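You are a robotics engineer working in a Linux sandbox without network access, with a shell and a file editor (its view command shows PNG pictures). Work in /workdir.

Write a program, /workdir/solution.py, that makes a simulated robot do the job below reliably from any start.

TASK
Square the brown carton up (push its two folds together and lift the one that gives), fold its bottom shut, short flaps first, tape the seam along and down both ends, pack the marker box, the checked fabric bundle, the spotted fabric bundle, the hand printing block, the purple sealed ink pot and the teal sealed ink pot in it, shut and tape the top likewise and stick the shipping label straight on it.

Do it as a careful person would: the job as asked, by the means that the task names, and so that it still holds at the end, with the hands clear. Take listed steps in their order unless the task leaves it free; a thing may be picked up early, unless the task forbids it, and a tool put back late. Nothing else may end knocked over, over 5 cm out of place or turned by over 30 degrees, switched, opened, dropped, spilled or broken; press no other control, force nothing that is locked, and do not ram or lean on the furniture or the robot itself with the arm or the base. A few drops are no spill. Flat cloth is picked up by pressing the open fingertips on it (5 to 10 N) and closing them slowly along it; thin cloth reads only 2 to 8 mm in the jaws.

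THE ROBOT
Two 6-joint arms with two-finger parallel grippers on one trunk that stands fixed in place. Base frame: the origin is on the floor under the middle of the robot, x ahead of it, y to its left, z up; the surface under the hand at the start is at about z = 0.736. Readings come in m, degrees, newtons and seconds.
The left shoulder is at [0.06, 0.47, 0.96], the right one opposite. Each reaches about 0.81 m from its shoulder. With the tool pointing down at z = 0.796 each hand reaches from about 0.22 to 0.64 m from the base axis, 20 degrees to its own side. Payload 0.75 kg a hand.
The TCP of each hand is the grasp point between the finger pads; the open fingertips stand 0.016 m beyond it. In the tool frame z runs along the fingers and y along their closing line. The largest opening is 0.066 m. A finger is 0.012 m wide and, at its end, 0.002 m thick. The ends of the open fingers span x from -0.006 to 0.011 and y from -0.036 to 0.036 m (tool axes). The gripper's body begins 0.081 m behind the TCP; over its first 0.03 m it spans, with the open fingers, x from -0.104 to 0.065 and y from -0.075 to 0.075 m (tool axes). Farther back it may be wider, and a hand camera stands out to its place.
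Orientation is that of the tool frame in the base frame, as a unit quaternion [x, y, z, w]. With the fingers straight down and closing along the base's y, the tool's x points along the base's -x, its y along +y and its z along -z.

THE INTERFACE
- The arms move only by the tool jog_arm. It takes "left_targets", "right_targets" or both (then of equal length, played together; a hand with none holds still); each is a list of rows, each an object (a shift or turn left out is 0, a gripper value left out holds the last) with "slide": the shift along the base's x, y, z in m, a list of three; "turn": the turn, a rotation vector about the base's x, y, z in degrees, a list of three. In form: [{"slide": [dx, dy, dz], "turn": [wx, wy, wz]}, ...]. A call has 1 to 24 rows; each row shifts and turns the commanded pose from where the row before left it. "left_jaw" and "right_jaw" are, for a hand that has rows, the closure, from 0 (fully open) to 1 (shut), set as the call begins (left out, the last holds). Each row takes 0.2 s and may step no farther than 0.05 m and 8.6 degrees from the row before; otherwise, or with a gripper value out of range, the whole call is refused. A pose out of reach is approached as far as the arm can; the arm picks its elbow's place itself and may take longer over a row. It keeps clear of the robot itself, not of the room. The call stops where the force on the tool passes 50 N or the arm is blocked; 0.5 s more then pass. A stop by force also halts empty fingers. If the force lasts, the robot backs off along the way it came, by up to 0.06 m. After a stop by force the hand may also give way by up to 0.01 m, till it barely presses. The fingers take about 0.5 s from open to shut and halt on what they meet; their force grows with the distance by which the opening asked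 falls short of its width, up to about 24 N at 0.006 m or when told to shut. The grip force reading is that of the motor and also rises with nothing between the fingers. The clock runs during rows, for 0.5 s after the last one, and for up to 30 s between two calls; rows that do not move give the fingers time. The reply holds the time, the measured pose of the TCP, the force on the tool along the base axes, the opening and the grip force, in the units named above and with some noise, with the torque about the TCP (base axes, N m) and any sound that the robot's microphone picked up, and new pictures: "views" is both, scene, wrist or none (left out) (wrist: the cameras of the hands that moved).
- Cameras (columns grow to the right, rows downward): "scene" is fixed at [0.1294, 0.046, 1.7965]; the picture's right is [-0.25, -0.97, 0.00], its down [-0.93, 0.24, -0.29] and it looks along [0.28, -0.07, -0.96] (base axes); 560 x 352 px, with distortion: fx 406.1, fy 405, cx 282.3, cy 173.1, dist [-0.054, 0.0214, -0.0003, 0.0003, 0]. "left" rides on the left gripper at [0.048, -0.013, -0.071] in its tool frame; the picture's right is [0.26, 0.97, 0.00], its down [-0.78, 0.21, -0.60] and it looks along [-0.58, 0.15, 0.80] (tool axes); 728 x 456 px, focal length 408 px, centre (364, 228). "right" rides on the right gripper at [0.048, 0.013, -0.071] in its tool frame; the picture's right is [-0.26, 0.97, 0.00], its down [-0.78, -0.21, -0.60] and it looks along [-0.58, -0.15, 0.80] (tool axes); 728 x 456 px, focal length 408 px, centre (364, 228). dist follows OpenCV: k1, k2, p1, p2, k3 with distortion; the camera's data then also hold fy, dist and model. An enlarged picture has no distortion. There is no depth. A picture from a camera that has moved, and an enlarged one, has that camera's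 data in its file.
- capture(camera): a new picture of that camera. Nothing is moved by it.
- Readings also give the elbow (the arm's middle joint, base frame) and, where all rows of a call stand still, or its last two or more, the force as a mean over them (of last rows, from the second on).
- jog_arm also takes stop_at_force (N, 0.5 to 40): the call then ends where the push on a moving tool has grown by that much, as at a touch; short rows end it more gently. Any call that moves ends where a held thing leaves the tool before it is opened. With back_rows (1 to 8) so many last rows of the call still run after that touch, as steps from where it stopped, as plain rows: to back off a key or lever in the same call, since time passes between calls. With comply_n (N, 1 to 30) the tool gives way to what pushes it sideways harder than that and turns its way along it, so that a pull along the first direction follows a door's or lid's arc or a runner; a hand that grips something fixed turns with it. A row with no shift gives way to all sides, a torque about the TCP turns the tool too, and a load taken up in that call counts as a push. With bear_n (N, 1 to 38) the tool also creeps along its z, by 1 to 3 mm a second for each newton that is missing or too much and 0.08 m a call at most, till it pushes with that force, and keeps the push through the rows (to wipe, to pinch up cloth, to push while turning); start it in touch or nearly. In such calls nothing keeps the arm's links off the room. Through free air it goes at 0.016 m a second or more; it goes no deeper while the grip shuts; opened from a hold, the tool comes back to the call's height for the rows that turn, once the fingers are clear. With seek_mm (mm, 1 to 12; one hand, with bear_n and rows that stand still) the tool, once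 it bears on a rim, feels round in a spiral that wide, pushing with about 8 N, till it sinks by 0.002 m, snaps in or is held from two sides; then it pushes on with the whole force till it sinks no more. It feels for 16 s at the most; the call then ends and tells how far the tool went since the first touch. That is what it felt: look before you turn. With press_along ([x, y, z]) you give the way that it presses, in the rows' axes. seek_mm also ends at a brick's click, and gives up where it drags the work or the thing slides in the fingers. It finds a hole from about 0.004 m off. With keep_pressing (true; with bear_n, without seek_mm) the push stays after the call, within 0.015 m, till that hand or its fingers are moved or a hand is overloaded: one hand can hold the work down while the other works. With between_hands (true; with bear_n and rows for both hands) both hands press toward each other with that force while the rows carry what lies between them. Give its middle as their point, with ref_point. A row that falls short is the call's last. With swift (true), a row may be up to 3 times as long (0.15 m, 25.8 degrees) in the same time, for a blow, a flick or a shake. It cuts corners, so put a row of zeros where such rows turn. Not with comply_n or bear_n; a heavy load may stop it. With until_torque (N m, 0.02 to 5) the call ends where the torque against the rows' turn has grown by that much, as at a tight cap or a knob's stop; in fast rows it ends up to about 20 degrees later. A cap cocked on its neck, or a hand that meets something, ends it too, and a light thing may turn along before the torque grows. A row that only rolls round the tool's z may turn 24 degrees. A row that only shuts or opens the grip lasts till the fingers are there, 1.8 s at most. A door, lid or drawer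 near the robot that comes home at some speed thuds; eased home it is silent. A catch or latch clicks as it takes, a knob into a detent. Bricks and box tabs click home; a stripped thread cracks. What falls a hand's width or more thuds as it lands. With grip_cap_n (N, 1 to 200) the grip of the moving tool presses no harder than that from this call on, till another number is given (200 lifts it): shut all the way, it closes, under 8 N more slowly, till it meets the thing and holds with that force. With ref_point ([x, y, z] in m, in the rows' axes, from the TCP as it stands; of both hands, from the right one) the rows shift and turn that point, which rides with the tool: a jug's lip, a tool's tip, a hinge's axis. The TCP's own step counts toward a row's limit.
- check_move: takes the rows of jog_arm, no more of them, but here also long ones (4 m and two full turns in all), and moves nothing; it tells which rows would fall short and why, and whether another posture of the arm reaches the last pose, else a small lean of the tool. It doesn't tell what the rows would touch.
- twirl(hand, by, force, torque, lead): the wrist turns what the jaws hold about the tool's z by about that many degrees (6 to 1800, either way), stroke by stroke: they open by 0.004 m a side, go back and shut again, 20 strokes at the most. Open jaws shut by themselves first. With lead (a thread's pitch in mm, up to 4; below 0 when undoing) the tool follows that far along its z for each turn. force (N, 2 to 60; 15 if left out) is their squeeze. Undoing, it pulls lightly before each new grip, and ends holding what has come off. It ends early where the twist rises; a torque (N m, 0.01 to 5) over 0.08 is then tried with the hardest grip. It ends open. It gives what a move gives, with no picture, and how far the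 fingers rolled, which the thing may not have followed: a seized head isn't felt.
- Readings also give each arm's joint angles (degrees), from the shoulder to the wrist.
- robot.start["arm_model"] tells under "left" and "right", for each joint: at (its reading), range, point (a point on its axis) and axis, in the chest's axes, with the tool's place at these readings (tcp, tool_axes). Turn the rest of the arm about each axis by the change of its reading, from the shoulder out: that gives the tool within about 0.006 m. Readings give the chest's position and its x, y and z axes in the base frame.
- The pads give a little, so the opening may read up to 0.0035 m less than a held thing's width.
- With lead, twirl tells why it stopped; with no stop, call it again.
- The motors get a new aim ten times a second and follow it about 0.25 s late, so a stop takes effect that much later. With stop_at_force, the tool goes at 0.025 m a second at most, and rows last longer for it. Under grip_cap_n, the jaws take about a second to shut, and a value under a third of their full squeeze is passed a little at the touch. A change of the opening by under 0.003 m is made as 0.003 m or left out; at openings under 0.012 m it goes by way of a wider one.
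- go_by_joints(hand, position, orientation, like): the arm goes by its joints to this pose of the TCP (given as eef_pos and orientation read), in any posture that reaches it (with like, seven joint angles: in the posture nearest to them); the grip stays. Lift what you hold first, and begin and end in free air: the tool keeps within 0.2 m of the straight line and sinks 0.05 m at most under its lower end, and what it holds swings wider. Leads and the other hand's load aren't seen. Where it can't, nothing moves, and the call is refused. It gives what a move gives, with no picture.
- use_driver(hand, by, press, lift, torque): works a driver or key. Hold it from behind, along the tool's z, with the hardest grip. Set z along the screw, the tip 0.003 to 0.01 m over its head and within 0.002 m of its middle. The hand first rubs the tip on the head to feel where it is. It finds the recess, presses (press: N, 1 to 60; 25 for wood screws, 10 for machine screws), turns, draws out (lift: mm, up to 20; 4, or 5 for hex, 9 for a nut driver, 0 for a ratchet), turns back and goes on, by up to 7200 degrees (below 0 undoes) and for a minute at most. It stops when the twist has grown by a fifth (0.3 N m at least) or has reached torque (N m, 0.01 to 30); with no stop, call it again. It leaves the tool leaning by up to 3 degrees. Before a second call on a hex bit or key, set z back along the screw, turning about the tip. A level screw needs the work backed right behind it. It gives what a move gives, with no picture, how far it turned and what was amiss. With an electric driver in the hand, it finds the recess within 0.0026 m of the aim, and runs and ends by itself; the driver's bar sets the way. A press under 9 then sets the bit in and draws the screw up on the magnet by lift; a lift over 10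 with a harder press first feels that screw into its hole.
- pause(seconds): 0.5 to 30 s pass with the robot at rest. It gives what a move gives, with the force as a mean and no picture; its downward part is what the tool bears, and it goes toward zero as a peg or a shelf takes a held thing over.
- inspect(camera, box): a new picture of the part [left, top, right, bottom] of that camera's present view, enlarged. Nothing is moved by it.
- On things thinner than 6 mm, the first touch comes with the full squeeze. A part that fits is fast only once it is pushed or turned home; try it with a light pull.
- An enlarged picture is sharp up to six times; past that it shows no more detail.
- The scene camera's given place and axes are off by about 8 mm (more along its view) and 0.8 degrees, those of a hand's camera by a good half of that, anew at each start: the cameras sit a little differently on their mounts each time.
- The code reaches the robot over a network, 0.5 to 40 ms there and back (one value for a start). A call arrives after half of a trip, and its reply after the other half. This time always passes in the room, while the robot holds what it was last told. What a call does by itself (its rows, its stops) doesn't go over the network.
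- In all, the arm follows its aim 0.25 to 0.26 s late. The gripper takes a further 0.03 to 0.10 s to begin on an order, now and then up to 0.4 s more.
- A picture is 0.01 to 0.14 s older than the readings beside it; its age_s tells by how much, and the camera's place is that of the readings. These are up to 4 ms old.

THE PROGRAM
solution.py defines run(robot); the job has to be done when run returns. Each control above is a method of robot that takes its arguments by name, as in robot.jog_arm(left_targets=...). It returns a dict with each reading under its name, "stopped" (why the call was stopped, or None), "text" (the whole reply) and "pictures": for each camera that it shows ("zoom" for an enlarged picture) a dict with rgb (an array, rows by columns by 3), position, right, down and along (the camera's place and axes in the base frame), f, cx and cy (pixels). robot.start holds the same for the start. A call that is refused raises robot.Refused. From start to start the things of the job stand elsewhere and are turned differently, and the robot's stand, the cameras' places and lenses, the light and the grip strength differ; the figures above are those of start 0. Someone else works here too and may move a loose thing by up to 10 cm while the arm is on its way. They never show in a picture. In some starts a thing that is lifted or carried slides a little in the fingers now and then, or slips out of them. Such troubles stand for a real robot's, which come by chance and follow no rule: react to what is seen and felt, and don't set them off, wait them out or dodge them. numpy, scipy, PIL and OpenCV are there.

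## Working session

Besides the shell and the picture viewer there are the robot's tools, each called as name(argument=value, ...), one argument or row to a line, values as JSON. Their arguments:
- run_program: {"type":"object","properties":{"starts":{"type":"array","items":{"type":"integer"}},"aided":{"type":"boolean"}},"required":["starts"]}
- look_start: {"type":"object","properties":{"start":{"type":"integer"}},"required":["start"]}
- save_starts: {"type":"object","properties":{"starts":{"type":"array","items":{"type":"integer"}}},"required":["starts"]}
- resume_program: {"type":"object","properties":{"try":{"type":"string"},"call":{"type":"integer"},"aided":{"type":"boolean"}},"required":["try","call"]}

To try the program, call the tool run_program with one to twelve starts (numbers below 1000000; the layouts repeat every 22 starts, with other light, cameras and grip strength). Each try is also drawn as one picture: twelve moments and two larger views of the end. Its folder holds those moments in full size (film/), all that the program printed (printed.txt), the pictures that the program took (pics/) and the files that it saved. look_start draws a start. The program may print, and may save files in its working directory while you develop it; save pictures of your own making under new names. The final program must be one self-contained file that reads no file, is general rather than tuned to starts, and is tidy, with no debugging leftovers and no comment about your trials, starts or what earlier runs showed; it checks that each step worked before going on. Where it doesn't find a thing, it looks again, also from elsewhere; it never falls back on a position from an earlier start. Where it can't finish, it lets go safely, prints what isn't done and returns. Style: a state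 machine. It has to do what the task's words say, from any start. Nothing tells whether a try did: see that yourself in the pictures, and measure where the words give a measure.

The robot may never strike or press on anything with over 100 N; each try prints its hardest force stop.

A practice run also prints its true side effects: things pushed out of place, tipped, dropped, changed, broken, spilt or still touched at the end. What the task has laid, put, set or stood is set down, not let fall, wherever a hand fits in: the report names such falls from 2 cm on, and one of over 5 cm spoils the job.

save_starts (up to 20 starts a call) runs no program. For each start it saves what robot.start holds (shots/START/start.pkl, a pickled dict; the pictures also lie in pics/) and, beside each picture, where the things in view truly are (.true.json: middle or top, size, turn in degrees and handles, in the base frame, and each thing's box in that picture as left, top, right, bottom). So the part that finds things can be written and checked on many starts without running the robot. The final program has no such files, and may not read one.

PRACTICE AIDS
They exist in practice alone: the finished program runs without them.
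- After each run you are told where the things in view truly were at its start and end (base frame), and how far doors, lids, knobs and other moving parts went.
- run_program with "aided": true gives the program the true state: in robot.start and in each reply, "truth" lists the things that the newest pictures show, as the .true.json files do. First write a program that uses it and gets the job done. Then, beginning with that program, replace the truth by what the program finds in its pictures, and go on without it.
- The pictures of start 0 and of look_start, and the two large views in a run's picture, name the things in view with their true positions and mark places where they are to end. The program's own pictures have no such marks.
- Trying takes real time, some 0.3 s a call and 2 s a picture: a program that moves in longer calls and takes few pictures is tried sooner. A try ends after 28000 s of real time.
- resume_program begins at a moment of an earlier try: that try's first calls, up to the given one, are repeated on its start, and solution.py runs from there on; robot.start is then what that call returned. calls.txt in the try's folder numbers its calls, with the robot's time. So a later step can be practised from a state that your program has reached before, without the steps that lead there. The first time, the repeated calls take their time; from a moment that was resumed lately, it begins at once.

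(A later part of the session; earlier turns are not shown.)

View /workdir/tmp/m.png

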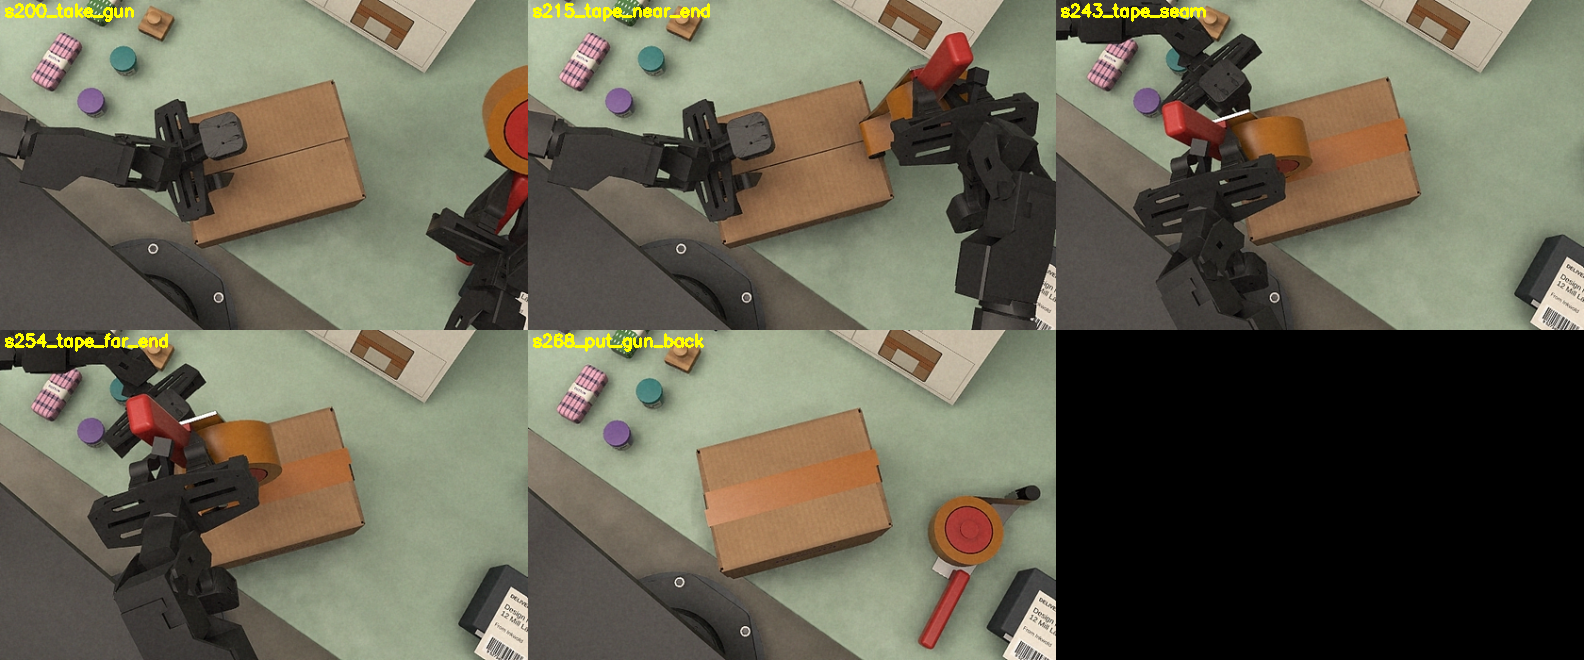

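```bash
cd /workdir; wc -l src/*.py dev/*.py dev/*.sh; cat src/10_geometry.py src/20_rig.py
```

```text
   225 src/10_geometry.py
   322 src/20_rig.py
   164 src/30_calibration.py
   124 src/40_sight.py
    37 src/45_things.py
   145 src/50_carton.py
   530 src/60_job.py
    31 dev/ana.py
     1 dev/arg.py
    43 dev/b0.py
    21 dev/b1.py
    14 dev/b2.py
    23 dev/b3.py
    19 dev/b4.py
    22 dev/b5.py
    12 dev/b6.py
    14 dev/b7.py
    77 dev/base.py
    13 dev/c1.py
    25 dev/c2.py
    19 dev/col.py
    34 dev/cv.py
    52 dev/dry.py
    26 dev/e1.py
    23 dev/e2.py
    15 dev/e3.py
    16 dev/e4.py
    39 dev/e5.py
     6 dev/ed.py
   123 dev/explore.py
    29 dev/f0.py
    24 dev/f1.py
    22 dev/f2.py
    21 dev/f3.py
    13 dev/fine.py
    56 dev/fit.py
    21 dev/forces.py
    17 dev/g1.py
    16 dev/g2.py
    15 dev/g3.py
    13 dev/gun.py
    65 dev/hooks.py
   100 dev/jobhooks.py
    24 dev/k1.py
    16 dev/l1.py
    15 dev/l2.py
    10 dev/lay.py
    29 dev/lib.py
    16 dev/m1.py
    12 dev/p1.py
    51 dev/pick_poses.py
    22 dev/q1.py
    18 dev/q2.py
     5 dev/q3.py
    14 dev/q4.py
    43 dev/s1.py
    43 dev/s2.py
    30 dev/s3.py
    48 dev/s4.py
    11 dev/s5.py
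    83 dev/sfm.py
    16 dev/sq.py
     5 dev/t.py
    35 dev/t0.py
    16 dev/t1.py
    18 dev/t2.py
    17 dev/t3.py
    29 dev/t4.py
    16 dev/t5.py
    17 dev/tr.py
    18 dev/u1.py
    17 dev/u2.py
    10 dev/x.py
     3 dev/from.sh
     2 dev/last.sh
     3 dev/mk.sh
     3 dev/sheet.sh
  3342 total
"""Erect, pack, tape and label a carton with two arms."""

import itertools
import math
from collections import Counter, namedtuple
from functools import cached_property

import cv2
import numpy as np
from scipy import optimize, sparse
from scipy.spatial.transform import Rotation


class Trouble(Exception):
    """A step did not work."""


# ---------------------------------------------------------------- geometry
# Lengths are in metres and angles in degrees.

X, Y, UP = np.eye(3)


def vec(*values):
    return np.array(values, float)


def norm(v):
    return float(np.linalg.norm(v))


def unit(v):
    return np.asarray(v, float) / norm(v)


def sin(angle):
    return math.sin(math.radians(angle))


def cos(angle):
    return math.cos(math.radians(angle))


def atan2(y, x):
    return math.degrees(math.atan2(y, x))


def wrap(angle, period=360.0):
    return (angle + period / 2) % period - period / 2


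def heading(angle):
    return vec(cos(angle), sin(angle), 0)


def bearing(v):
    return atan2(v[1], v[0])


def level(v):
    return vec(v[0], v[1], 0)


def rot(axis, angle):
    x, y, z = unit(axis)
    cross = np.array([[0, -z, y], [z, 0, -x], [-y, x, 0]])
    return np.eye(3) + sin(angle) * cross + (1 - cos(angle)) * cross @ cross


def turned(turn):
    return Rotation.from_rotvec(turn, degrees=True).as_matrix()


def turn_of(axes):
    return Rotation.from_matrix(axes).as_rotvec(degrees=True)


def frame(z, y):
    """Axes with the given z, and a y as near to the given one as may be."""
    z = unit(z)
    y = unit(y - z * (y @ z))
    return np.column_stack([np.cross(y, z), y, z])


def pitched(direction, tilt):
    """Tool axes that lean from straight down toward a level direction, with the jaws closing across it."""
    return frame(direction * sin(tilt) - UP * cos(tilt), np.cross(UP, direction))


class Pose(namedtuple("Pose", "p R")):
    """A place and a set of axes."""

    @property
    def yaw(self):
        return bearing(self.R[:, 0])

    def at(self, *local):
        return self.p + self.R @ vec(*local)

    def points(self, local):
        return self.p + np.asarray(local) @ self.R.T

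    def local(self, points):
        return (np.asarray(points) - self.p) @ self.R

    def then(self, other):
        return Pose(self.p + self.R @ other.p, self.R @ other.R)

    def inverse(self):
        return Pose(-self.R.T @ self.p, self.R.T)

    def moved(self, shift):
        return Pose(self.p + shift, self.R)

    def swung(self, point, axis, angle):
        R = rot(axis, angle)
        return Pose(point + R @ (self.p - point), R @ self.R)

    def toward(self, other, share):
        return Pose(self.p + share * (other.p - self.p), turned(share * turn_of(other.R @ self.R.T)) @ self.R)


def placed(x, y, z, yaw):
    return Pose(vec(x, y, z), rot(UP, yaw))


TIP = vec(0.0025, 0, 0.016)
WIDE, SHUT = 0.066, 0.0
WAYS = np.array([heading(angle) * cos(rise) + UP * sin(rise) for angle in range(0, 360, 5) for rise in (0, 35)] + [UP])


def tip_at(point, axes, aside=0.0):
    """The tool pose that brings the fingers' end to a place; `aside` picks a point on their closing line."""
    return Pose(point - axes @ (TIP + aside * Y), axes)


def hand_points(opening):
    """Points all over a hand's surface, in its tool frame."""
    points = []
    for side, back in itertools.product((1, -1), np.linspace(0, 0.09, 10)):
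        wide, thick = np.interp(back, [0, 0.065], [0.006, 0.027]), np.interp(back, [0, 0.06], [0.002, 0.027])
        points += [(TIP[0] + x, side * (opening / 2 + y), back) for x in (-wide, 0, wide) for y in (0, thick)]
    points += itertools.product((-0.018, 0.018), np.linspace(-0.075, 0.075, 11), (0.09, 0.114))
    for x, back in ((0.04, 0.086), (0.064, 0.086), (0.064, 0.108), (-0.05, 0.11), (-0.078, 0.11), (-0.106, 0.112), (-0.115, 0.133)):
        points += [(x, y, back) for y in (-0.024, 0, 0.024)]
    return np.array(points) * vec(1, 1, -1) + TIP * UP


def clearance(points, pieces):
    """About how far the points keep from the nearest of some convex pieces that stand on the table."""
    extents = points @ WAYS.T
    return float(min((extents - (piece @ WAYS.T).max(0)).max(1).min() for piece in pieces))


# -------------------------------------------------------------- kinematics
# Joint vectors leave out the fixed third joint. `side` is 1 for the left arm and -1 for the right.

JOINT_RANGE = np.array([[-175, 175], [-104, 70], [2, 178], [-175, 175], [-105, 126], [-175, 175]], float)
UPPER_ARM, FOREARM, HAND = vec(0.06, 0, 0.3), 0.3, 0.1997


def shoulder(side):
    return vec(0.06, 0.47 * side, 0.96)


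def linkage(side, q):
    """The tool pose, and each joint's axis and a point on it."""
    waist = rot(UP, -side * q[0])
    upper = waist @ rot(Y, q[1])
    fore = upper @ rot(Y, q[2])
    rolled = fore @ rot(UP, -side * q[3])
    tool = rolled @ rot(Y, q[4]) @ rot(UP, -side * q[5])
    elbow = shoulder(side) + upper @ UPPER_ARM
    wrist = elbow + fore[:, 2] * FOREARM
    axes = np.array([-side * UP, waist[:, 1], waist[:, 1], -side * fore[:, 2], rolled[:, 1], -side * tool[:, 2]])
    points = np.array([shoulder(side), shoulder(side), elbow, wrist, wrist, wrist])
    return Pose(wrist + tool[:, 2] * HAND, tool), axes, points


def tool_pose(side, q):
    return linkage(side, q)[0]


def joints_for(side, pose, near=None):
    """Joint angles for a tool pose, and how far they stay inside their ranges (negative out of reach)."""
    d = pose.at(0, 0, -HAND) - shoulder(side)
    a, b = norm(UPPER_ARM), FOREARM
    c = min(max(norm(d), 0.02), a + b - 1e-6)
    crank = atan2(UPPER_ARM[0], UPPER_ARM[2])
    lift = atan2(norm(d[:2]), d[2]) - math.degrees(math.acos((a * a + c * c - b * b) / (2 * a * c))) - crank
    bend = 180 - math.degrees(math.acos((a * a + b * b - c * c) / (2 * a * b))) + crank
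    W = (rot(UP, bearing(d)) @ rot(Y, lift + bend)).T @ pose.R
    q = vec(-side * bearing(d), lift, bend, -side * atan2(W[1, 2], W[0, 2]),
            atan2(norm(W[:2, 2]), W[2, 2]), -side * atan2(W[2, 1], -W[2, 0]))
    if near is not None:
        flipped = q * vec(1, 1, 1, 1, -1, 1) + vec(0, 0, 0, 180, 0, 180)
        q = min((near + wrap(option - near) for option in (q, flipped)), key=lambda o: np.abs(o - near).sum())
    margin = min((q - JOINT_RANGE[:, 0]).min(), (JOINT_RANGE[:, 1] - q).min())
    return q, float(min(margin, 1000 * (a + b - norm(d))))


def posture(side, pose, bend=1):
    """Joint angles for a tool pose, with the wrist bent down (1) or up (-1)."""
    q = joints_for(side, pose)[0]
    if bend < 0:
        q = wrap(q * vec(1, 1, 1, 1, -1, 1) + vec(0, 0, 0, 180, 0, 180))
    return q


def ease(q):
    """How far a posture stays from the joints' ends, from a stretched elbow and from a straight wrist."""
    return float(min((q - JOINT_RANGE[:, 0]).min() - 8, (JOINT_RANGE[:, 1] - q).min() - 8, q[2] - 42, abs(q[4]) - 12))


def weight_torques(side, q):
    """The torques (N m) with which the arm's own weight loads its joints."""
    tool, axes, points = linkage(side, q)
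    base, elbow, wrist = points[1:4]
    masses = ((1, 0.8, base + 0.63 * (elbow - base)), (2, 0.33, elbow + 0.37 * (wrist - elbow)),
              (3, 0.42, elbow + 0.83 * (wrist - elbow)), (4, 0.12, tool.at(0, 0, -0.153)),
              (5, 0.55, tool.at(-0.012, 0, -0.1)))
    torques = np.zeros(6)
    for joint, mass, centre in masses:
        torques[:joint + 1] += (np.cross(centre - points, -9.81 * mass * UP) * axes).sum(1)[:joint + 1]
    return torques


# ----------------------------------------------------------------- cameras

# Colours are log(red / green) and log(blue / green), less the same of the table's top.
PALETTE = {"table": (0, 0), "grey": (0.13, 0.1), "card": (0.34, -0.2), "tape": (0.55, -0.8), "red": (1.1, 0),
           "blue": (-0.47, 0.58), "teal": (-0.5, 0.16), "purple": (0.38, 0.62), "pink": (0.42, 0.25),
           "green": (-0.3, -0.3), "lilac": (0.22, 0.35)}


class View:
    """A picture, the pose of its camera (axes: right, down, along) and how the table looks to that camera."""

    def __init__(self, picture, pose, tint=None):
        self.rgb, self.pose, self.tint = picture["rgb"], pose, tint
        self.f = vec(picture["f"], picture.get("fy") or picture["f"])
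        self.centre = vec(picture["cx"], picture["cy"]) - 0.5
        self.dist = picture.get("dist")

    def project(self, points):
        d = self.pose.local(points)
        xy = d[..., :2] / np.maximum(d[..., 2:], 1e-3)
        if self.dist is not None:
            r2 = (xy ** 2).sum(-1, keepdims=True)
            xy = xy * (1 + r2 * (self.dist[0] + r2 * self.dist[1]))
        return self.centre + self.f * xy

    def rays(self, pixels):
        xy = (np.asarray(pixels, float) - self.centre) / self.f
        if self.dist is not None:
            r2 = (xy ** 2).sum(-1, keepdims=True)
            xy = xy / (1 + r2 * (self.dist[0] + r2 * self.dist[1]))
        return np.concatenate([xy, np.ones_like(xy[..., :1])], -1) @ self.pose.R.T

    def at_height(self, pixels, z):
        rays = self.rays(pixels)
        return self.pose.p + rays * ((z - self.pose.p[2]) / rays[..., 2:])

    def shows(self, pixels, border=2):
        rows, columns = self.rgb.shape[:2]
        return ((pixels >= border) & (pixels <= vec(columns, rows) - 1 - border)).all(-1)

    @cached_property
    def shades(self):
        """Each pixel's two colour numbers and its log brightness."""
        red, green, blue = cv2.split(np.log(cv2.GaussianBlur(np.float32(self.rgb), (0, 0), 0.8) + 4))
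        return np.dstack([red - green, blue - green, green])

    @cached_property
    def colours(self):
        shades = self.shades - self.tint
        nearest = np.argmin([((shades[..., :2] - colour) ** 2).sum(-1) for colour in PALETTE.values()], axis=0)
        colours = {name: nearest == index for index, name in enumerate(PALETTE)}
        colours["table"] &= shades[..., 2] > -0.8
        colours["white"] = colours["grey"] & (shades[..., 2] > 0)
        return colours

    def painted(self, *names):
        return np.any([self.colours[name] for name in names], axis=0)

    def evidence(self, colours):
        return np.float32(self.painted(*colours)) - np.float32(self.painted("table"))


def stated_pose(picture):
    u, _, vt = np.linalg.svd(np.column_stack([picture["right"], picture["down"], picture["along"]]))
    return Pose(np.array(picture["position"], float), u @ vt)


def scene_camera(stated, error):
    return Pose(stated.p + error[:3], turned(error[3:]) @ stated.R)


def hand_camera(side, q, stated, error):
    """Where a hand's camera truly is; `error` holds the joints' zero errors and the shift and turn of its mount."""
    on_tool = tool_pose(side, q).inverse().then(stated)
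    return tool_pose(side, q + error[:6]).then(Pose(on_tool.p + error[6:9], turned(error[9:]) @ on_tool.R))


# -------------------------------------------------------------------- arms

class Arm:
    """One arm: its readings, corrected to true poses, and what it has been told."""

    SAG = vec(0, 0.22, -0.17, 0, 0, 0), vec(0, 0.146, 0.162, 0.69, 0.16, 0.66)
    FRICTION = vec(0.1, 0.2, 0.16, 0.1, 0.2, 0.19), vec(0, 0.083, 0.079, 0.2, 0.064, 0)
    STIFFNESS = vec(73, 220, 260, 57, 100, 9.5)

    def __init__(self, name, side):
        self.name, self.side = name, side
        self.error = np.zeros(12)
        self.push_point = TIP
        self.reading = self.read_q = self.opening = self.tint = self.table = None
        self.aim = self.goal_q = self.push = self.twist = self.trim = self.strain = self.driven = None

    def read(self, reply):
        name = self.name
        self.reading = Pose(np.array(reply[name + "_eef_pos"], float),
                            Rotation.from_quat(reply[name + "_orientation"]).as_matrix())
        coarse = np.delete(reply[name + "_joint angles"], 2)
        fine = joints_for(self.side, self.reading, coarse)[0]
        self.read_q = fine if abs(coarse[4]) > 8 else np.r_[fine[:3], coarse[3:]]
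        self.opening = reply[name + "_opening"]

    @property
    def q(self):
        return self.read_q + self.error[:6]

    @property
    def pose(self):
        return tool_pose(self.side, self.q)

    @property
    def goal(self):
        return tool_pose(self.side, self.goal_q)

    def rest(self):
        """Take note that the robot now aims at the pose where the arm stands."""
        self.aim, self.goal_q = self.reading, self.q
        self.strain = np.zeros(6)
        self.relax()

    def relax(self, push=(0, 0, 0)):
        """From the next move on, press with nothing but the given force."""
        self.push, self.twist, self.trim, self.driven = vec(*push), np.zeros(3), np.zeros(6), np.zeros(6)

    def correct(self, gain=0.85):
        """Trim the aim by what the joints now miss their goal."""
        miss = self.goal_q - self.q
        wanting = np.abs(miss) > vec(0.06, 0.08, 0.08, 0.25, 0.2, 0.4)
        self.trim = np.clip(self.trim + gain * miss * wanting, -3, 3)
        self.driven = np.where(wanting, np.sign(miss), self.driven)

    def levers(self, q):
        tool, axes, points = linkage(self.side, q)
        return np.cross(axes, tool.at(*self.push_point) - points)

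    def lag(self):
        return self.goal.at(*self.push_point) - self.pose.at(*self.push_point)

    def give(self, direction):
        """How far the hand yields along a direction for each newton."""
        return float(((self.levers(self.goal_q) @ direction) ** 2 / self.STIFFNESS).sum())

    def aims(self, track):
        """The poses to command so that the joints follow a track in spite of sag, friction and the push wanted."""
        torques = self.levers(track[-1]) @ self.push + linkage(self.side, track[-1])[1] @ self.twist
        strains = np.linspace(self.strain, self.trim + np.degrees(torques / self.STIFFNESS), len(track) + 1)
        aims = []
        for q, strain in zip(track, strains[1:]):
            self.driven = np.clip(self.driven + (q - self.goal_q) / 0.1, -1, 1)
            self.goal_q, self.strain = q, strain
            load = weight_torques(self.side, q)
            lead = (self.FRICTION[0] + self.FRICTION[1] * np.abs(load)) * self.driven - self.SAG[0] - self.SAG[1] * load
            aims.append(tool_pose(self.side, q - self.error[:6] + lead + strain))
        return aims

    def row_to(self, aim):
        row = {"slide": (aim.p - self.aim.p).tolist(), "turn": turn_of(aim.R @ self.aim.R.T).tolist()}
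        self.aim = aim
        return row


def steps_between(a, b, slide, turn):
    return math.ceil(max(norm(b.p - a.p) / slide, norm(turn_of(b.R @ a.R.T)) / turn, 1e-9))


def subdivided(paths, slide, turn):
    """Paths of equal length, given from their starts, in steps that are small enough and keep time."""
    steps = {arm: [] for arm in paths}
    for leg in range(1, len(next(iter(paths.values())))):
        count = max(steps_between(path[leg - 1], path[leg], slide, turn) for path in paths.values())
        for arm, path in paths.items():
            steps[arm] += [path[leg - 1].toward(path[leg], step / count) for step in range(1, count + 1)]
    return steps


def evened(tracks, most=7):
    """Joint tracks of equal length, given from their starts, with more steps where a joint would turn fast."""
    jumps = np.max([np.abs(np.diff(track, axis=0)).max(1) for track in tracks.values()], axis=0)
    return {arm: [q for a, b, jump in zip(track, track[1:], jumps) for q in np.linspace(a, b, int(jump / most) + 2)[1:]]
            for arm, track in tracks.items()}


class Rig:
    """The robot, moved and seen in true coordinates."""

    ROW_TIME, MAX_ROWS, MAX_SLIDE, MAX_TURN = 0.2, 24, 0.049, 8.5

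    def __init__(self, robot):
        self.robot = robot
        self.left, self.right = self.arms = Arm("left", 1), Arm("right", -1)
        self.scene_error, self.scene_tint = np.zeros(6), None
        self.scene_picture = robot.start["pictures"]["scene"]
        self.reply = None
        self.note(robot.start)
        for arm in self.arms:
            arm.rest()

    def note(self, reply):
        if "left_eef_pos" in reply:
            self.reply = reply
            for arm in self.arms:
                arm.read(reply)

    def call(self, control, **arguments):
        try:
            reply = getattr(self.robot, control)(**arguments)
        except self.robot.Refused as refusal:
            raise Trouble(f"{control} was refused: {refusal}") from refusal
        self.note(reply)
        return reply

    def drive(self, arms, control, **arguments):
        """A call that moves arms. Where it is cut short, they are left aiming at where they stand."""
        try:
            reply = self.call(control, **arguments)
            if reply["stopped"] or "out of reach" in reply["text"]:
                raise Trouble(reply["stopped"] or "a pose was out of reach")
        except Trouble:
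            for arm in arms:
                arm.rest()
            raise

    def heard(self, sound):
        return sound in (self.reply.get("heard") or "")

    def go_by_joints(self, arm, q):
        """Go to a posture through free air; afterwards the robot's aim is known exactly."""
        arm.aim = arm.aims([q])[0]
        self.drive([arm], "go_by_joints", hand=arm.name, position=arm.aim.p.tolist(), like=np.insert(q, 2, 0).tolist(),
                   orientation=Rotation.from_matrix(arm.aim.R).as_quat().tolist())

    def cross(self, arm, track, **options):
        """Play a joint track in free air; where the wrist passes through straight, only going by joints works."""
        track = np.vstack([arm.goal_q, track])
        bend = track[:, 4] * np.sign(track[-1, 4])
        if bend.min() < 0:
            before = max(np.flatnonzero(bend < -12), default=0)
            after = min(np.flatnonzero(bend > 12), default=len(track) - 1)
            self.play({arm: track[:before + 1]}, **options)
            self.go_by_joints(arm, track[after])
            track = track[after:]
        self.play({arm: track}, **options)

    def play(self, tracks, jaws=None, **options):
        """Play joint tracks of equal length, a row for each entry; `jaws` gives openings."""
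        options.update({arm.name + "_jaw": 1 - opening / WIDE for arm, opening in (jaws or {}).items() if arm in tracks})
        aims = subdivided({arm: [arm.aim] + arm.aims(track) for arm, track in tracks.items()},
                          self.MAX_SLIDE, self.MAX_TURN)
        length = len(next(iter(aims.values())))
        for part in np.array_split(np.arange(length), math.ceil(length / self.MAX_ROWS)):
            rows = {arm.name + "_targets": [arm.row_to(aims[arm][i]) for i in part] for arm in tracks}
            self.drive(tracks, "jog_arm", **rows, **options)

    def pace(self, speed):
        """The shift and the turn of a row at a speed."""
        return speed * self.ROW_TIME, float(np.clip(speed * self.ROW_TIME * 230, 2, 7))

    def move(self, paths, speed=0.15, **options):
        """Take each hand straight to a pose, or through a list of poses; all hands keep step."""
        paths = {arm: [arm.goal] + ([path] if isinstance(path, Pose) else list(path)) for arm, path in paths.items()}
        tracks = {arm: [arm.goal_q] for arm in paths}
        for arm, poses in subdivided(paths, *self.pace(speed)).items():
            for pose in poses:
                q, margin = joints_for(arm.side, pose, tracks[arm][-1])
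                if margin < 0:
                    raise Trouble(f"the {arm.name} hand cannot reach {np.round(pose.p, 2)}")
                tracks[arm].append(q)
        self.play(evened(tracks), **options)

    def swing(self, postures, speed=0.2, **options):
        """Take each arm to a posture by even turns of its joints."""
        rows = 1
        for arm, q in postures.items():
            if (q < JOINT_RANGE[:, 0]).any() or (q > JOINT_RANGE[:, 1]).any() or q[2] < 20:
                raise Trouble(f"the {arm.name} arm cannot take the posture {np.round(q)}")
            if q[4] * arm.goal_q[4] < 0:
                straight = arm.goal_q + (q - arm.goal_q) * arm.goal_q[4] / (arm.goal_q[4] - q[4])
                bent = vec(0, 0, 0, 0, math.copysign(12, q[4]), 0)
                self.swing({arm: straight - bent}, speed, **options)
                self.go_by_joints(arm, straight + bent)
            way = {arm: [tool_pose(arm.side, q) for q in np.linspace(arm.goal_q, q, 3)]}
            rows = max(rows, len(subdivided(way, *self.pace(speed))[arm]), math.ceil(np.abs(q - arm.goal_q).max() / 8))
        self.play({arm: np.linspace(arm.goal_q, q, rows + 1)[1:] for arm, q in postures.items()}, **options)

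    def hold(self, *arms, rows=1, **options):
        self.play({arm: [arm.goal_q] * rows for arm in arms}, **options)

    def grip(self, openings, **options):
        self.hold(*openings, rows=3, jaws=openings, **options)

    def settle(self, *arms, within=0.0012, tries=3):
        """Trim the aim of hands that stand in free air until they are where they were sent."""
        for _ in range(tries):
            off = [arm for arm in arms if norm(arm.pose.p - arm.goal.p) > within]
            if not off:
                return
            for arm in off:
                arm.correct()
            self.hold(*off)

    def view_of(self, picture, arm=None):
        stated = stated_pose(picture)
        if arm is None:
            return View(picture, scene_camera(stated, self.scene_error), self.scene_tint)
        return View(picture, hand_camera(arm.side, arm.read_q, stated, arm.error), arm.tint)

    def look(self, arm):
        return self.view_of(self.call("capture", camera=arm.name)["pictures"][arm.name], arm)

    def enlarge(self, centre, radius):
        """The scene camera's picture of what lies within a radius of a point, as the robot gives it."""
        whole = self.view_of(self.scene_picture)
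        size = vec(*whole.rgb.shape[1::-1])
        half = np.minimum(whole.f[0] * radius / norm(centre - whole.pose.p) * size / size[1], size / 2)
        middle = np.clip(whole.project(centre), half, size - half)
        box = [int(round(v)) for v in (*(middle - half), *(middle + half))]
        return self.call("inspect", camera="scene", box=box)["pictures"]["zoom"]

    def overlook(self, centre, radius):
        return self.view_of(self.enlarge(centre, radius))
```

```bash
cd /workdir; cat src/30_calibration.py src/40_sight.py
```

```text
# ------------------------------------------------------------- calibration
# The joints' zeros and the cameras' mounts are off. They are found by matching features between pictures
# taken in many postures and adjusting the errors and the features' places until all pictures agree.

PARKED = vec(-15, -32, 112, 0, 100, -15)
SURVEY = np.array([
    (-9, 14, 120, 77, 86, -42), (-4, 2, 143, 104, 63, -46), (-14, -16, 131, 91, 54, 63), (-9, -1, 125, 105, 50, 69),
    (31, 24, 50, 43, 93, 77), (22, 36, 33, 45, 107, 78), (62, -4, 92, -28, 63, 138), (61, -5, 146, -101, 52, 37),
    (36, 45, 27, -16, 111, -37), (49, 23, 47, -20, 96, -109), (69, -2, 98, -75, 71, -126),
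    (62, -13, 131, -98, 40, -118), (25, -10, 105, 0, 70, 0), (5, 0, 100, 10, 100, -20)], float)
ERROR_SPREAD = np.r_[np.tile([4.0] * 5 + [2.0] + [0.004] * 3 + [0.4] * 3, 2), [0.008] * 3 + [0.8] * 3]


class Shot:
    """A picture's features, and how its camera's pose follows from the errors (left arm, right arm, scene)."""

    def __init__(self, picture, arm=None):
        self.picture, self.stated = picture, stated_pose(picture)
        self.side, self.q = (arm.side, arm.read_q) if arm else (0, None)
        self.columns = {1: slice(0, 12), -1: slice(12, 24), 0: slice(24, 30)}[self.side]
        grey = cv2.cvtColor(picture["rgb"], cv2.COLOR_RGB2GRAY)
        grey = cv2.convertScaleAbs(grey, alpha=220 / max(np.percentile(grey, 99), 60))
        lit = cv2.erode(cv2.morphologyEx(grey, cv2.MORPH_CLOSE, np.ones((15, 15), np.uint8)), np.ones((9, 9), np.uint8))
        points, marks = cv2.SIFT_create(1500, contrastThreshold=0.025).detectAndCompute(grey, np.uint8(lit > 50))
        pixels = np.array([point.pt for point in points]).reshape(-1, 2) + 0.25
        self.xy = (pixels - vec(picture["cx"], picture["cy"])) / picture["f"]
        self.marks = np.sqrt(marks / marks.sum(1, keepdims=True)) if len(points) else np.zeros((0, 128))

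    def pose(self, errors):
        if self.side:
            return hand_camera(self.side, self.q, self.stated, errors[self.columns])
        return scene_camera(self.stated, errors[self.columns])

    def slopes(self, errors):
        """How the camera shifts and turns (in radians) with each error."""
        slopes, degree = np.zeros((6, 30)), math.radians(1)
        if self.side:
            tool, axes, points = linkage(self.side, self.q + errors[self.columns][:6])
            none = np.zeros((3, 3))
            slopes[:, self.columns] = np.block([[np.cross(axes, self.pose(errors).p - points).T * degree, tool.R, none],
                                                [axes.T * degree, none, tool.R * degree]])
        else:
            slopes[:, self.columns] = np.diag([1, 1, 1, degree, degree, degree])
        return slopes

    def rays(self, errors):
        rays = np.c_[self.xy, np.ones(len(self.xy))] @ self.pose(errors).R.T
        return rays / np.linalg.norm(rays, axis=1, keepdims=True)

    def view(self, errors):
        return View(self.picture, self.pose(errors))


def matches(a, b, errors):
    """Pairs of features that look alike and fit one relative pose of the two cameras."""
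    if min(len(a.xy), len(b.xy)) < 10 or a.side == b.side == 0:
        return []
    likeness = a.marks @ b.marks.T
    best = np.argpartition(-likeness, 1, axis=1)[:, :2]
    gaps = np.sqrt(np.maximum(2 - 2 * np.take_along_axis(likeness, best, 1), 0))
    mutual = likeness.argmax(0)[best[:, 0]] == np.arange(len(best))
    i = np.flatnonzero(mutual & (gaps[:, 0] < 0.75 * gaps[:, 1]))
    j = best[i, 0]
    across = np.cross(a.rays(errors)[i], b.rays(errors)[j])
    near = np.abs(across @ (a.pose(errors).p - b.pose(errors).p)) < 0.1 * np.linalg.norm(across, axis=1)
    i, j = i[near], j[near]
    if len(i) < 10:
        return []
    fitting = cv2.findEssentialMat(a.xy[i], b.xy[j], np.eye(3), cv2.RANSAC, 0.999, 0.0025)[1]
    if fitting is None or np.count_nonzero(fitting) < 10:
        return []
    return zip(i[fitting.ravel() > 0], j[fitting.ravel() > 0])


def landmarks(shots, errors):
    """Places of features seen in several shots, and their sightings as rows (shot, landmark, x, y)."""
    first = np.cumsum([0] + [len(shot.xy) for shot in shots])
    links = np.array([(first[m] + i, first[n] + j) for m, a in enumerate(shots) for n, b in enumerate(shots[:m])
                      for i, j in matches(a, b, errors)]).reshape(-1, 2)
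    graph = sparse.coo_matrix((np.ones(len(links)), links.T), shape=(first[-1], first[-1]))
    group = sparse.csgraph.connected_components(graph, directed=False)[1]
    owner = np.repeat(np.arange(len(shots)), np.diff(first))
    xy, rays = np.vstack([shot.xy for shot in shots]), np.vstack([shot.rays(errors) for shot in shots])
    eyes = np.array([shot.pose(errors).p for shot in shots])[owner]
    places, sightings = [], []
    for label in np.flatnonzero(np.bincount(group) >= 3):
        members = np.flatnonzero(group == label)
        across = np.eye(3) - rays[members, :, None] * rays[members, None, :]
        if len(set(owner[members])) < len(members) or np.linalg.eigvalsh(across.sum(0))[0] < 0.02:
            continue
        place = np.linalg.solve(across.sum(0), np.einsum("nij,nj->i", across, eyes[members]))
        if 0.2 < place[0] < 1.3 and 0.6 < place[2] < 1.4:
            sightings += [(owner[k], len(places), *xy[k]) for k in members]
            places.append(place)
    return np.array(places), np.array(sightings).reshape(-1, 4)


def adjust(shots):
    """The errors that make the shots agree, and the number of well fitting sightings in each shot."""
    errors = np.zeros(30)
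    places, sightings = landmarks(shots, errors)
    if len(places) < 30:
        return errors, np.zeros(len(shots))
    shot_of, place_of = sightings[:, :2].astype(int).T
    sharpness = np.array([min(shot.picture["f"], 700) for shot in shots])[shot_of]
    for step in range(30):
        poses = [shot.pose(errors) for shot in shots]
        axes = np.array([pose.R for pose in poses])[shot_of]
        offset = places[place_of] - np.array([pose.p for pose in poses])[shot_of]
        seen = np.einsum("nji,nj->ni", axes, offset)
        depth = np.maximum(seen[:, 2:], 0.03)
        miss = (seen[:, :2] / depth - sightings[:, 2:]) * sharpness[:, None]
        weight = 1 / (1 + (miss ** 2).sum(1) / max(1.2, 40 * 0.75 ** step) ** 2)
        lens = np.concatenate([np.broadcast_to(np.eye(2), (len(seen), 2, 2)), -(seen[:, :2] / depth)[..., None]], 2)
        by_place = np.einsum("nab,ncb->nac", lens, axes) * (sharpness[:, None] / depth)[..., None]
        by_pose = np.concatenate([-by_place, np.cross(by_place, offset[:, None])], 2)
        by_error = by_pose @ np.array([shot.slopes(errors) for shot in shots])[shot_of]
        slopes = np.concatenate([by_place, by_error, miss[..., None]], 2)
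        own = np.zeros((len(places), 3, 34))
        np.add.at(own, place_of, np.einsum("n,nai,naj->nij", weight, by_place, slopes))
        solved = np.linalg.solve(own[:, :, :3] + 10 * np.eye(3), own[:, :, 3:])
        reduced = (np.einsum("n,nai,naj->ij", weight, by_error, slopes[..., 3:], optimize=True)
                   - np.einsum("pai,paj->ij", own[:, :, 3:33], solved))
        prior = 4 / ERROR_SPREAD ** 2
        change = -np.linalg.solve(reduced[:, :30] + np.diag(prior), reduced[:, 30] + prior * errors)
        errors = errors + change
        places = places - solved[:, :, 30] - solved[:, :, :30] @ change
    return errors, np.bincount(shot_of[np.linalg.norm(miss, axis=1) < 2], minlength=len(shots))


def survey(rig, postures):
    """Shots from both hands in the given postures, then from the scene camera with the arms parked."""
    shots = []
    for q in postures:
        rig.swing({arm: q for arm in rig.arms})
        rig.hold(*rig.arms, rows=2, views="wrist")
        shots += [Shot(rig.reply["pictures"][arm.name], arm) for arm in rig.arms]
    rig.swing({arm: PARKED for arm in rig.arms})
    for centre in ((0.77, 0.1, 0.86), (0.77, -0.1, 0.86), (0.55, 0.32, 0.75), (0.38, 0.32, 0.75), (0.43, -0.05, 0.75),
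                   (0.45, -0.45, 0.78), (0.7, -0.55, 0.78), (0.87, 0.48, 0.78)):
        shots.append(Shot(rig.enlarge(vec(*centre), 0.13)))
    return shots


def calibrate(rig):
    """Find and apply the errors, and learn how the table looks to each camera. Returns the views taken."""
    shots = survey(rig, SURVEY)
    errors, sightings = adjust(shots)
    if np.median(sightings) < 30:
        shots += survey(rig, SURVEY + vec(4, -3, 0, 6, -4, 10))
        errors, sightings = adjust(shots)
    if np.median(sightings) < 15:
        raise Trouble("the cameras' pictures do not fit together")
    for arm, error in zip(rig.arms, errors[:24].reshape(2, 12)):
        arm.goal_q, arm.error = arm.goal_q + error[:6] - arm.error[:6], error
    rig.scene_error = errors[24:]
    views = {side: [shot.view(errors) for shot in shots if shot.side == side] for side in (1, -1, 0)}
    rig.left.tint, rig.right.tint, rig.scene_tint = tints = [table_tint(group) for group in views.values()]
    for group, tint in zip(views.values(), tints):
        for view in group:
            view.tint = tint
    return views[1] + views[-1]


# ------------------------------------------------------------------- sight
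# A thing is a list of convex pieces and a set of colours. It is found by moving its outline about until that
# covers as much of its colours, and as little of the table, as it can.

TABLE = 0.736


def brick(low, high):
    return np.array(list(itertools.product(*zip(low, high))), float)


def drum(x, y, radius, low, high):
    return np.array([vec(x, y, z) + radius * heading(a) for a in range(0, 360, 15) for z in (low, high)])


def outline(view, pieces):
    mask = np.zeros(view.rgb.shape[:2], np.uint8)
    for piece in pieces:
        corners = np.int32(np.clip(view.project(piece), -4000, 4000) * 16)
        cv2.fillConvexPoly(mask, cv2.convexHull(corners), 1, shift=4)
    return mask


def fit(views, colours, shape, guess, steps, stiffness=0.0, doubt=0.0):
    """The numbers, near a guess, for which `shape` gives the pieces that fit the views best; `stiffness` is the
    cost of a step from the guess, and `doubt` that of each pixel covered."""
    evidence = [view.evidence(colours) - doubt for view in views]
    guess, steps = vec(*guess), vec(*steps)

    def misfit(change):
        pieces = shape(*(guess + change * steps))
        covered = sum(float(np.vdot(e, outline(view, pieces))) for view, e in zip(views, evidence))
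        return stiffness * change @ change - covered

    change = np.zeros(len(guess))
    for size in (1, -0.6, 0.25):
        simplex = np.vstack([change, change + size * np.eye(len(guess))])
        change = optimize.minimize(misfit, change, method="Nelder-Mead",
                                   options={"initial_simplex": simplex, "xatol": 0.02, "fatol": 5}).x
    return guess + change * steps


def share(view, colours, region):
    """How much of a region of a view shows these colours."""
    return float(view.painted(*colours)[region > 0].sum() / max(np.count_nonzero(region), 1))


def blobs(view, colours, height, size, count=8):
    """The places at a height where patches of these colours and of about this size show, the clearest first."""
    cell = size / 12
    grid = np.stack(np.meshgrid(np.arange(0.1, 0.95, cell), np.arange(-0.85, 0.85, cell), [height]), -1)[:, :, 0]
    columns, rows = np.float32(view.project(grid)).transpose(2, 0, 1)
    plan = cv2.remap(np.float32(view.painted(*colours)), columns, rows, cv2.INTER_LINEAR)
    patch = cv2.GaussianBlur(plan, (0, 0), 3.5) - cv2.GaussianBlur(plan, (0, 0), 8)
    peaks = (patch == cv2.dilate(patch, np.ones((9, 9)))) & (patch > 0.08)
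    return grid[peaks][np.argsort(-patch[peaks])[:count]]


def table_tint(views):
    """How the table's top looks to a camera: it is the least red of the large things there."""
    grid = np.array([(x, y, TABLE) for x in np.arange(0.36, 0.8, 0.01) for y in np.arange(-0.65, 0.5, 0.01)])
    samples = []
    for view in views:
        pixels = view.project(grid)
        columns, rows = np.int32(pixels[view.shows(pixels)]).T
        samples.append(view.shades[rows, columns])
    samples = np.vstack(samples)
    samples = samples[samples[:, 2] > np.percentile(samples[:, 2], 75) - 0.6]
    tint = np.median(samples[samples[:, 0] < np.percentile(samples[:, 0], 35)], axis=0)
    for _ in range(5):
        tint = np.median(samples[np.linalg.norm(samples[:, :2] - tint[:2], axis=1) < 0.06], axis=0)
    return tint


def table_edge(view, height):
    """The near edge of the table, as a pose on it whose x points across the table."""
    grid = np.stack(np.meshgrid(np.arange(0.1, 0.55, 0.003), np.arange(-0.55, 0.55, 0.01), [0]), -1)[:, :, 0]
    top, options = np.float32(view.painted("table") * np.exp(2 * view.shades[..., 2])), []
    for yaw in np.arange(-20, 20, 0.5):
        columns, rows = np.float32(view.project(placed(0, 0, height, yaw).points(grid))).transpose(2, 0, 1)
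        profile = cv2.remap(top, columns, rows, cv2.INTER_LINEAR).mean(0)
        rise = np.convolve(profile, [1, 1, 1, 1, 0, -1, -1, -1, -1], "valid")
        options.append((rise.max(), grid[0, rise.argmax() + 4, 0], yaw))
    _, distance, yaw = max(options)
    return Pose(distance * heading(yaw) + height * UP, rot(UP, yaw))


class Thing:
    """A loose thing. Its pieces are given about its foot, with x along it; `pose` is where it was last seen."""

    def __init__(self, name, colours, pieces, patch, period, patch_at=(0, 0)):
        self.name, self.colours, self.pieces = name, colours, pieces
        self.patch, self.patch_at, self.period = patch, vec(*patch_at, 0), period
        self.low, self.high = np.vstack(pieces).min(0), np.vstack(pieces).max(0)
        self.pose = None

    def at(self, pose):
        return [pose.points(piece) for piece in self.pieces]

    def likeness(self, view, pose):
        """Near 1 where the outline is full of the thing's colours, and neither they nor paper lie round it."""
        inside = outline(view, self.at(pose))
        wide = [np.vstack([piece + 0.018 * heading(a) for a in range(0, 360, 60)]) for piece in self.at(pose)]
        own = share(view, self.colours, inside)
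        return min(2 * own, 0.8 + 0.2 * own) - 1.5 * share(view, (*self.colours, "white"), outline(view, wide) > inside)

    def refine(self, views, pose):
        x, y, yaw = fit(views, self.colours, lambda x, y, yaw: self.at(placed(x, y, pose.p[2], yaw)),
                        (*pose.p[:2], pose.yaw), (0.008, 0.008, 10))
        return placed(x, y, pose.p[2], wrap(yaw, self.period))

    def search(self, view, height, near=None):
        """The pose, with its origin at a height, where the view shows the thing, or None."""
        options = []
        for spot in blobs(view, self.colours, height + self.high[2], self.patch):
            if near is None or norm(level(spot - near)) < 0.3:
                turns = [placed(*spot[:2], height, yaw) for yaw in range(0, self.period, 15)]
                turns = [pose.moved(-pose.R @ self.patch_at) for pose in turns]
                pose = max(turns, key=lambda pose: share(view, self.colours, outline(view, self.at(pose))))
                options.append(self.refine([view], pose))
        best = max(options, key=lambda pose: self.likeness(view, pose), default=None)
        return best if best and self.likeness(view, best) > 0.4 else None
```

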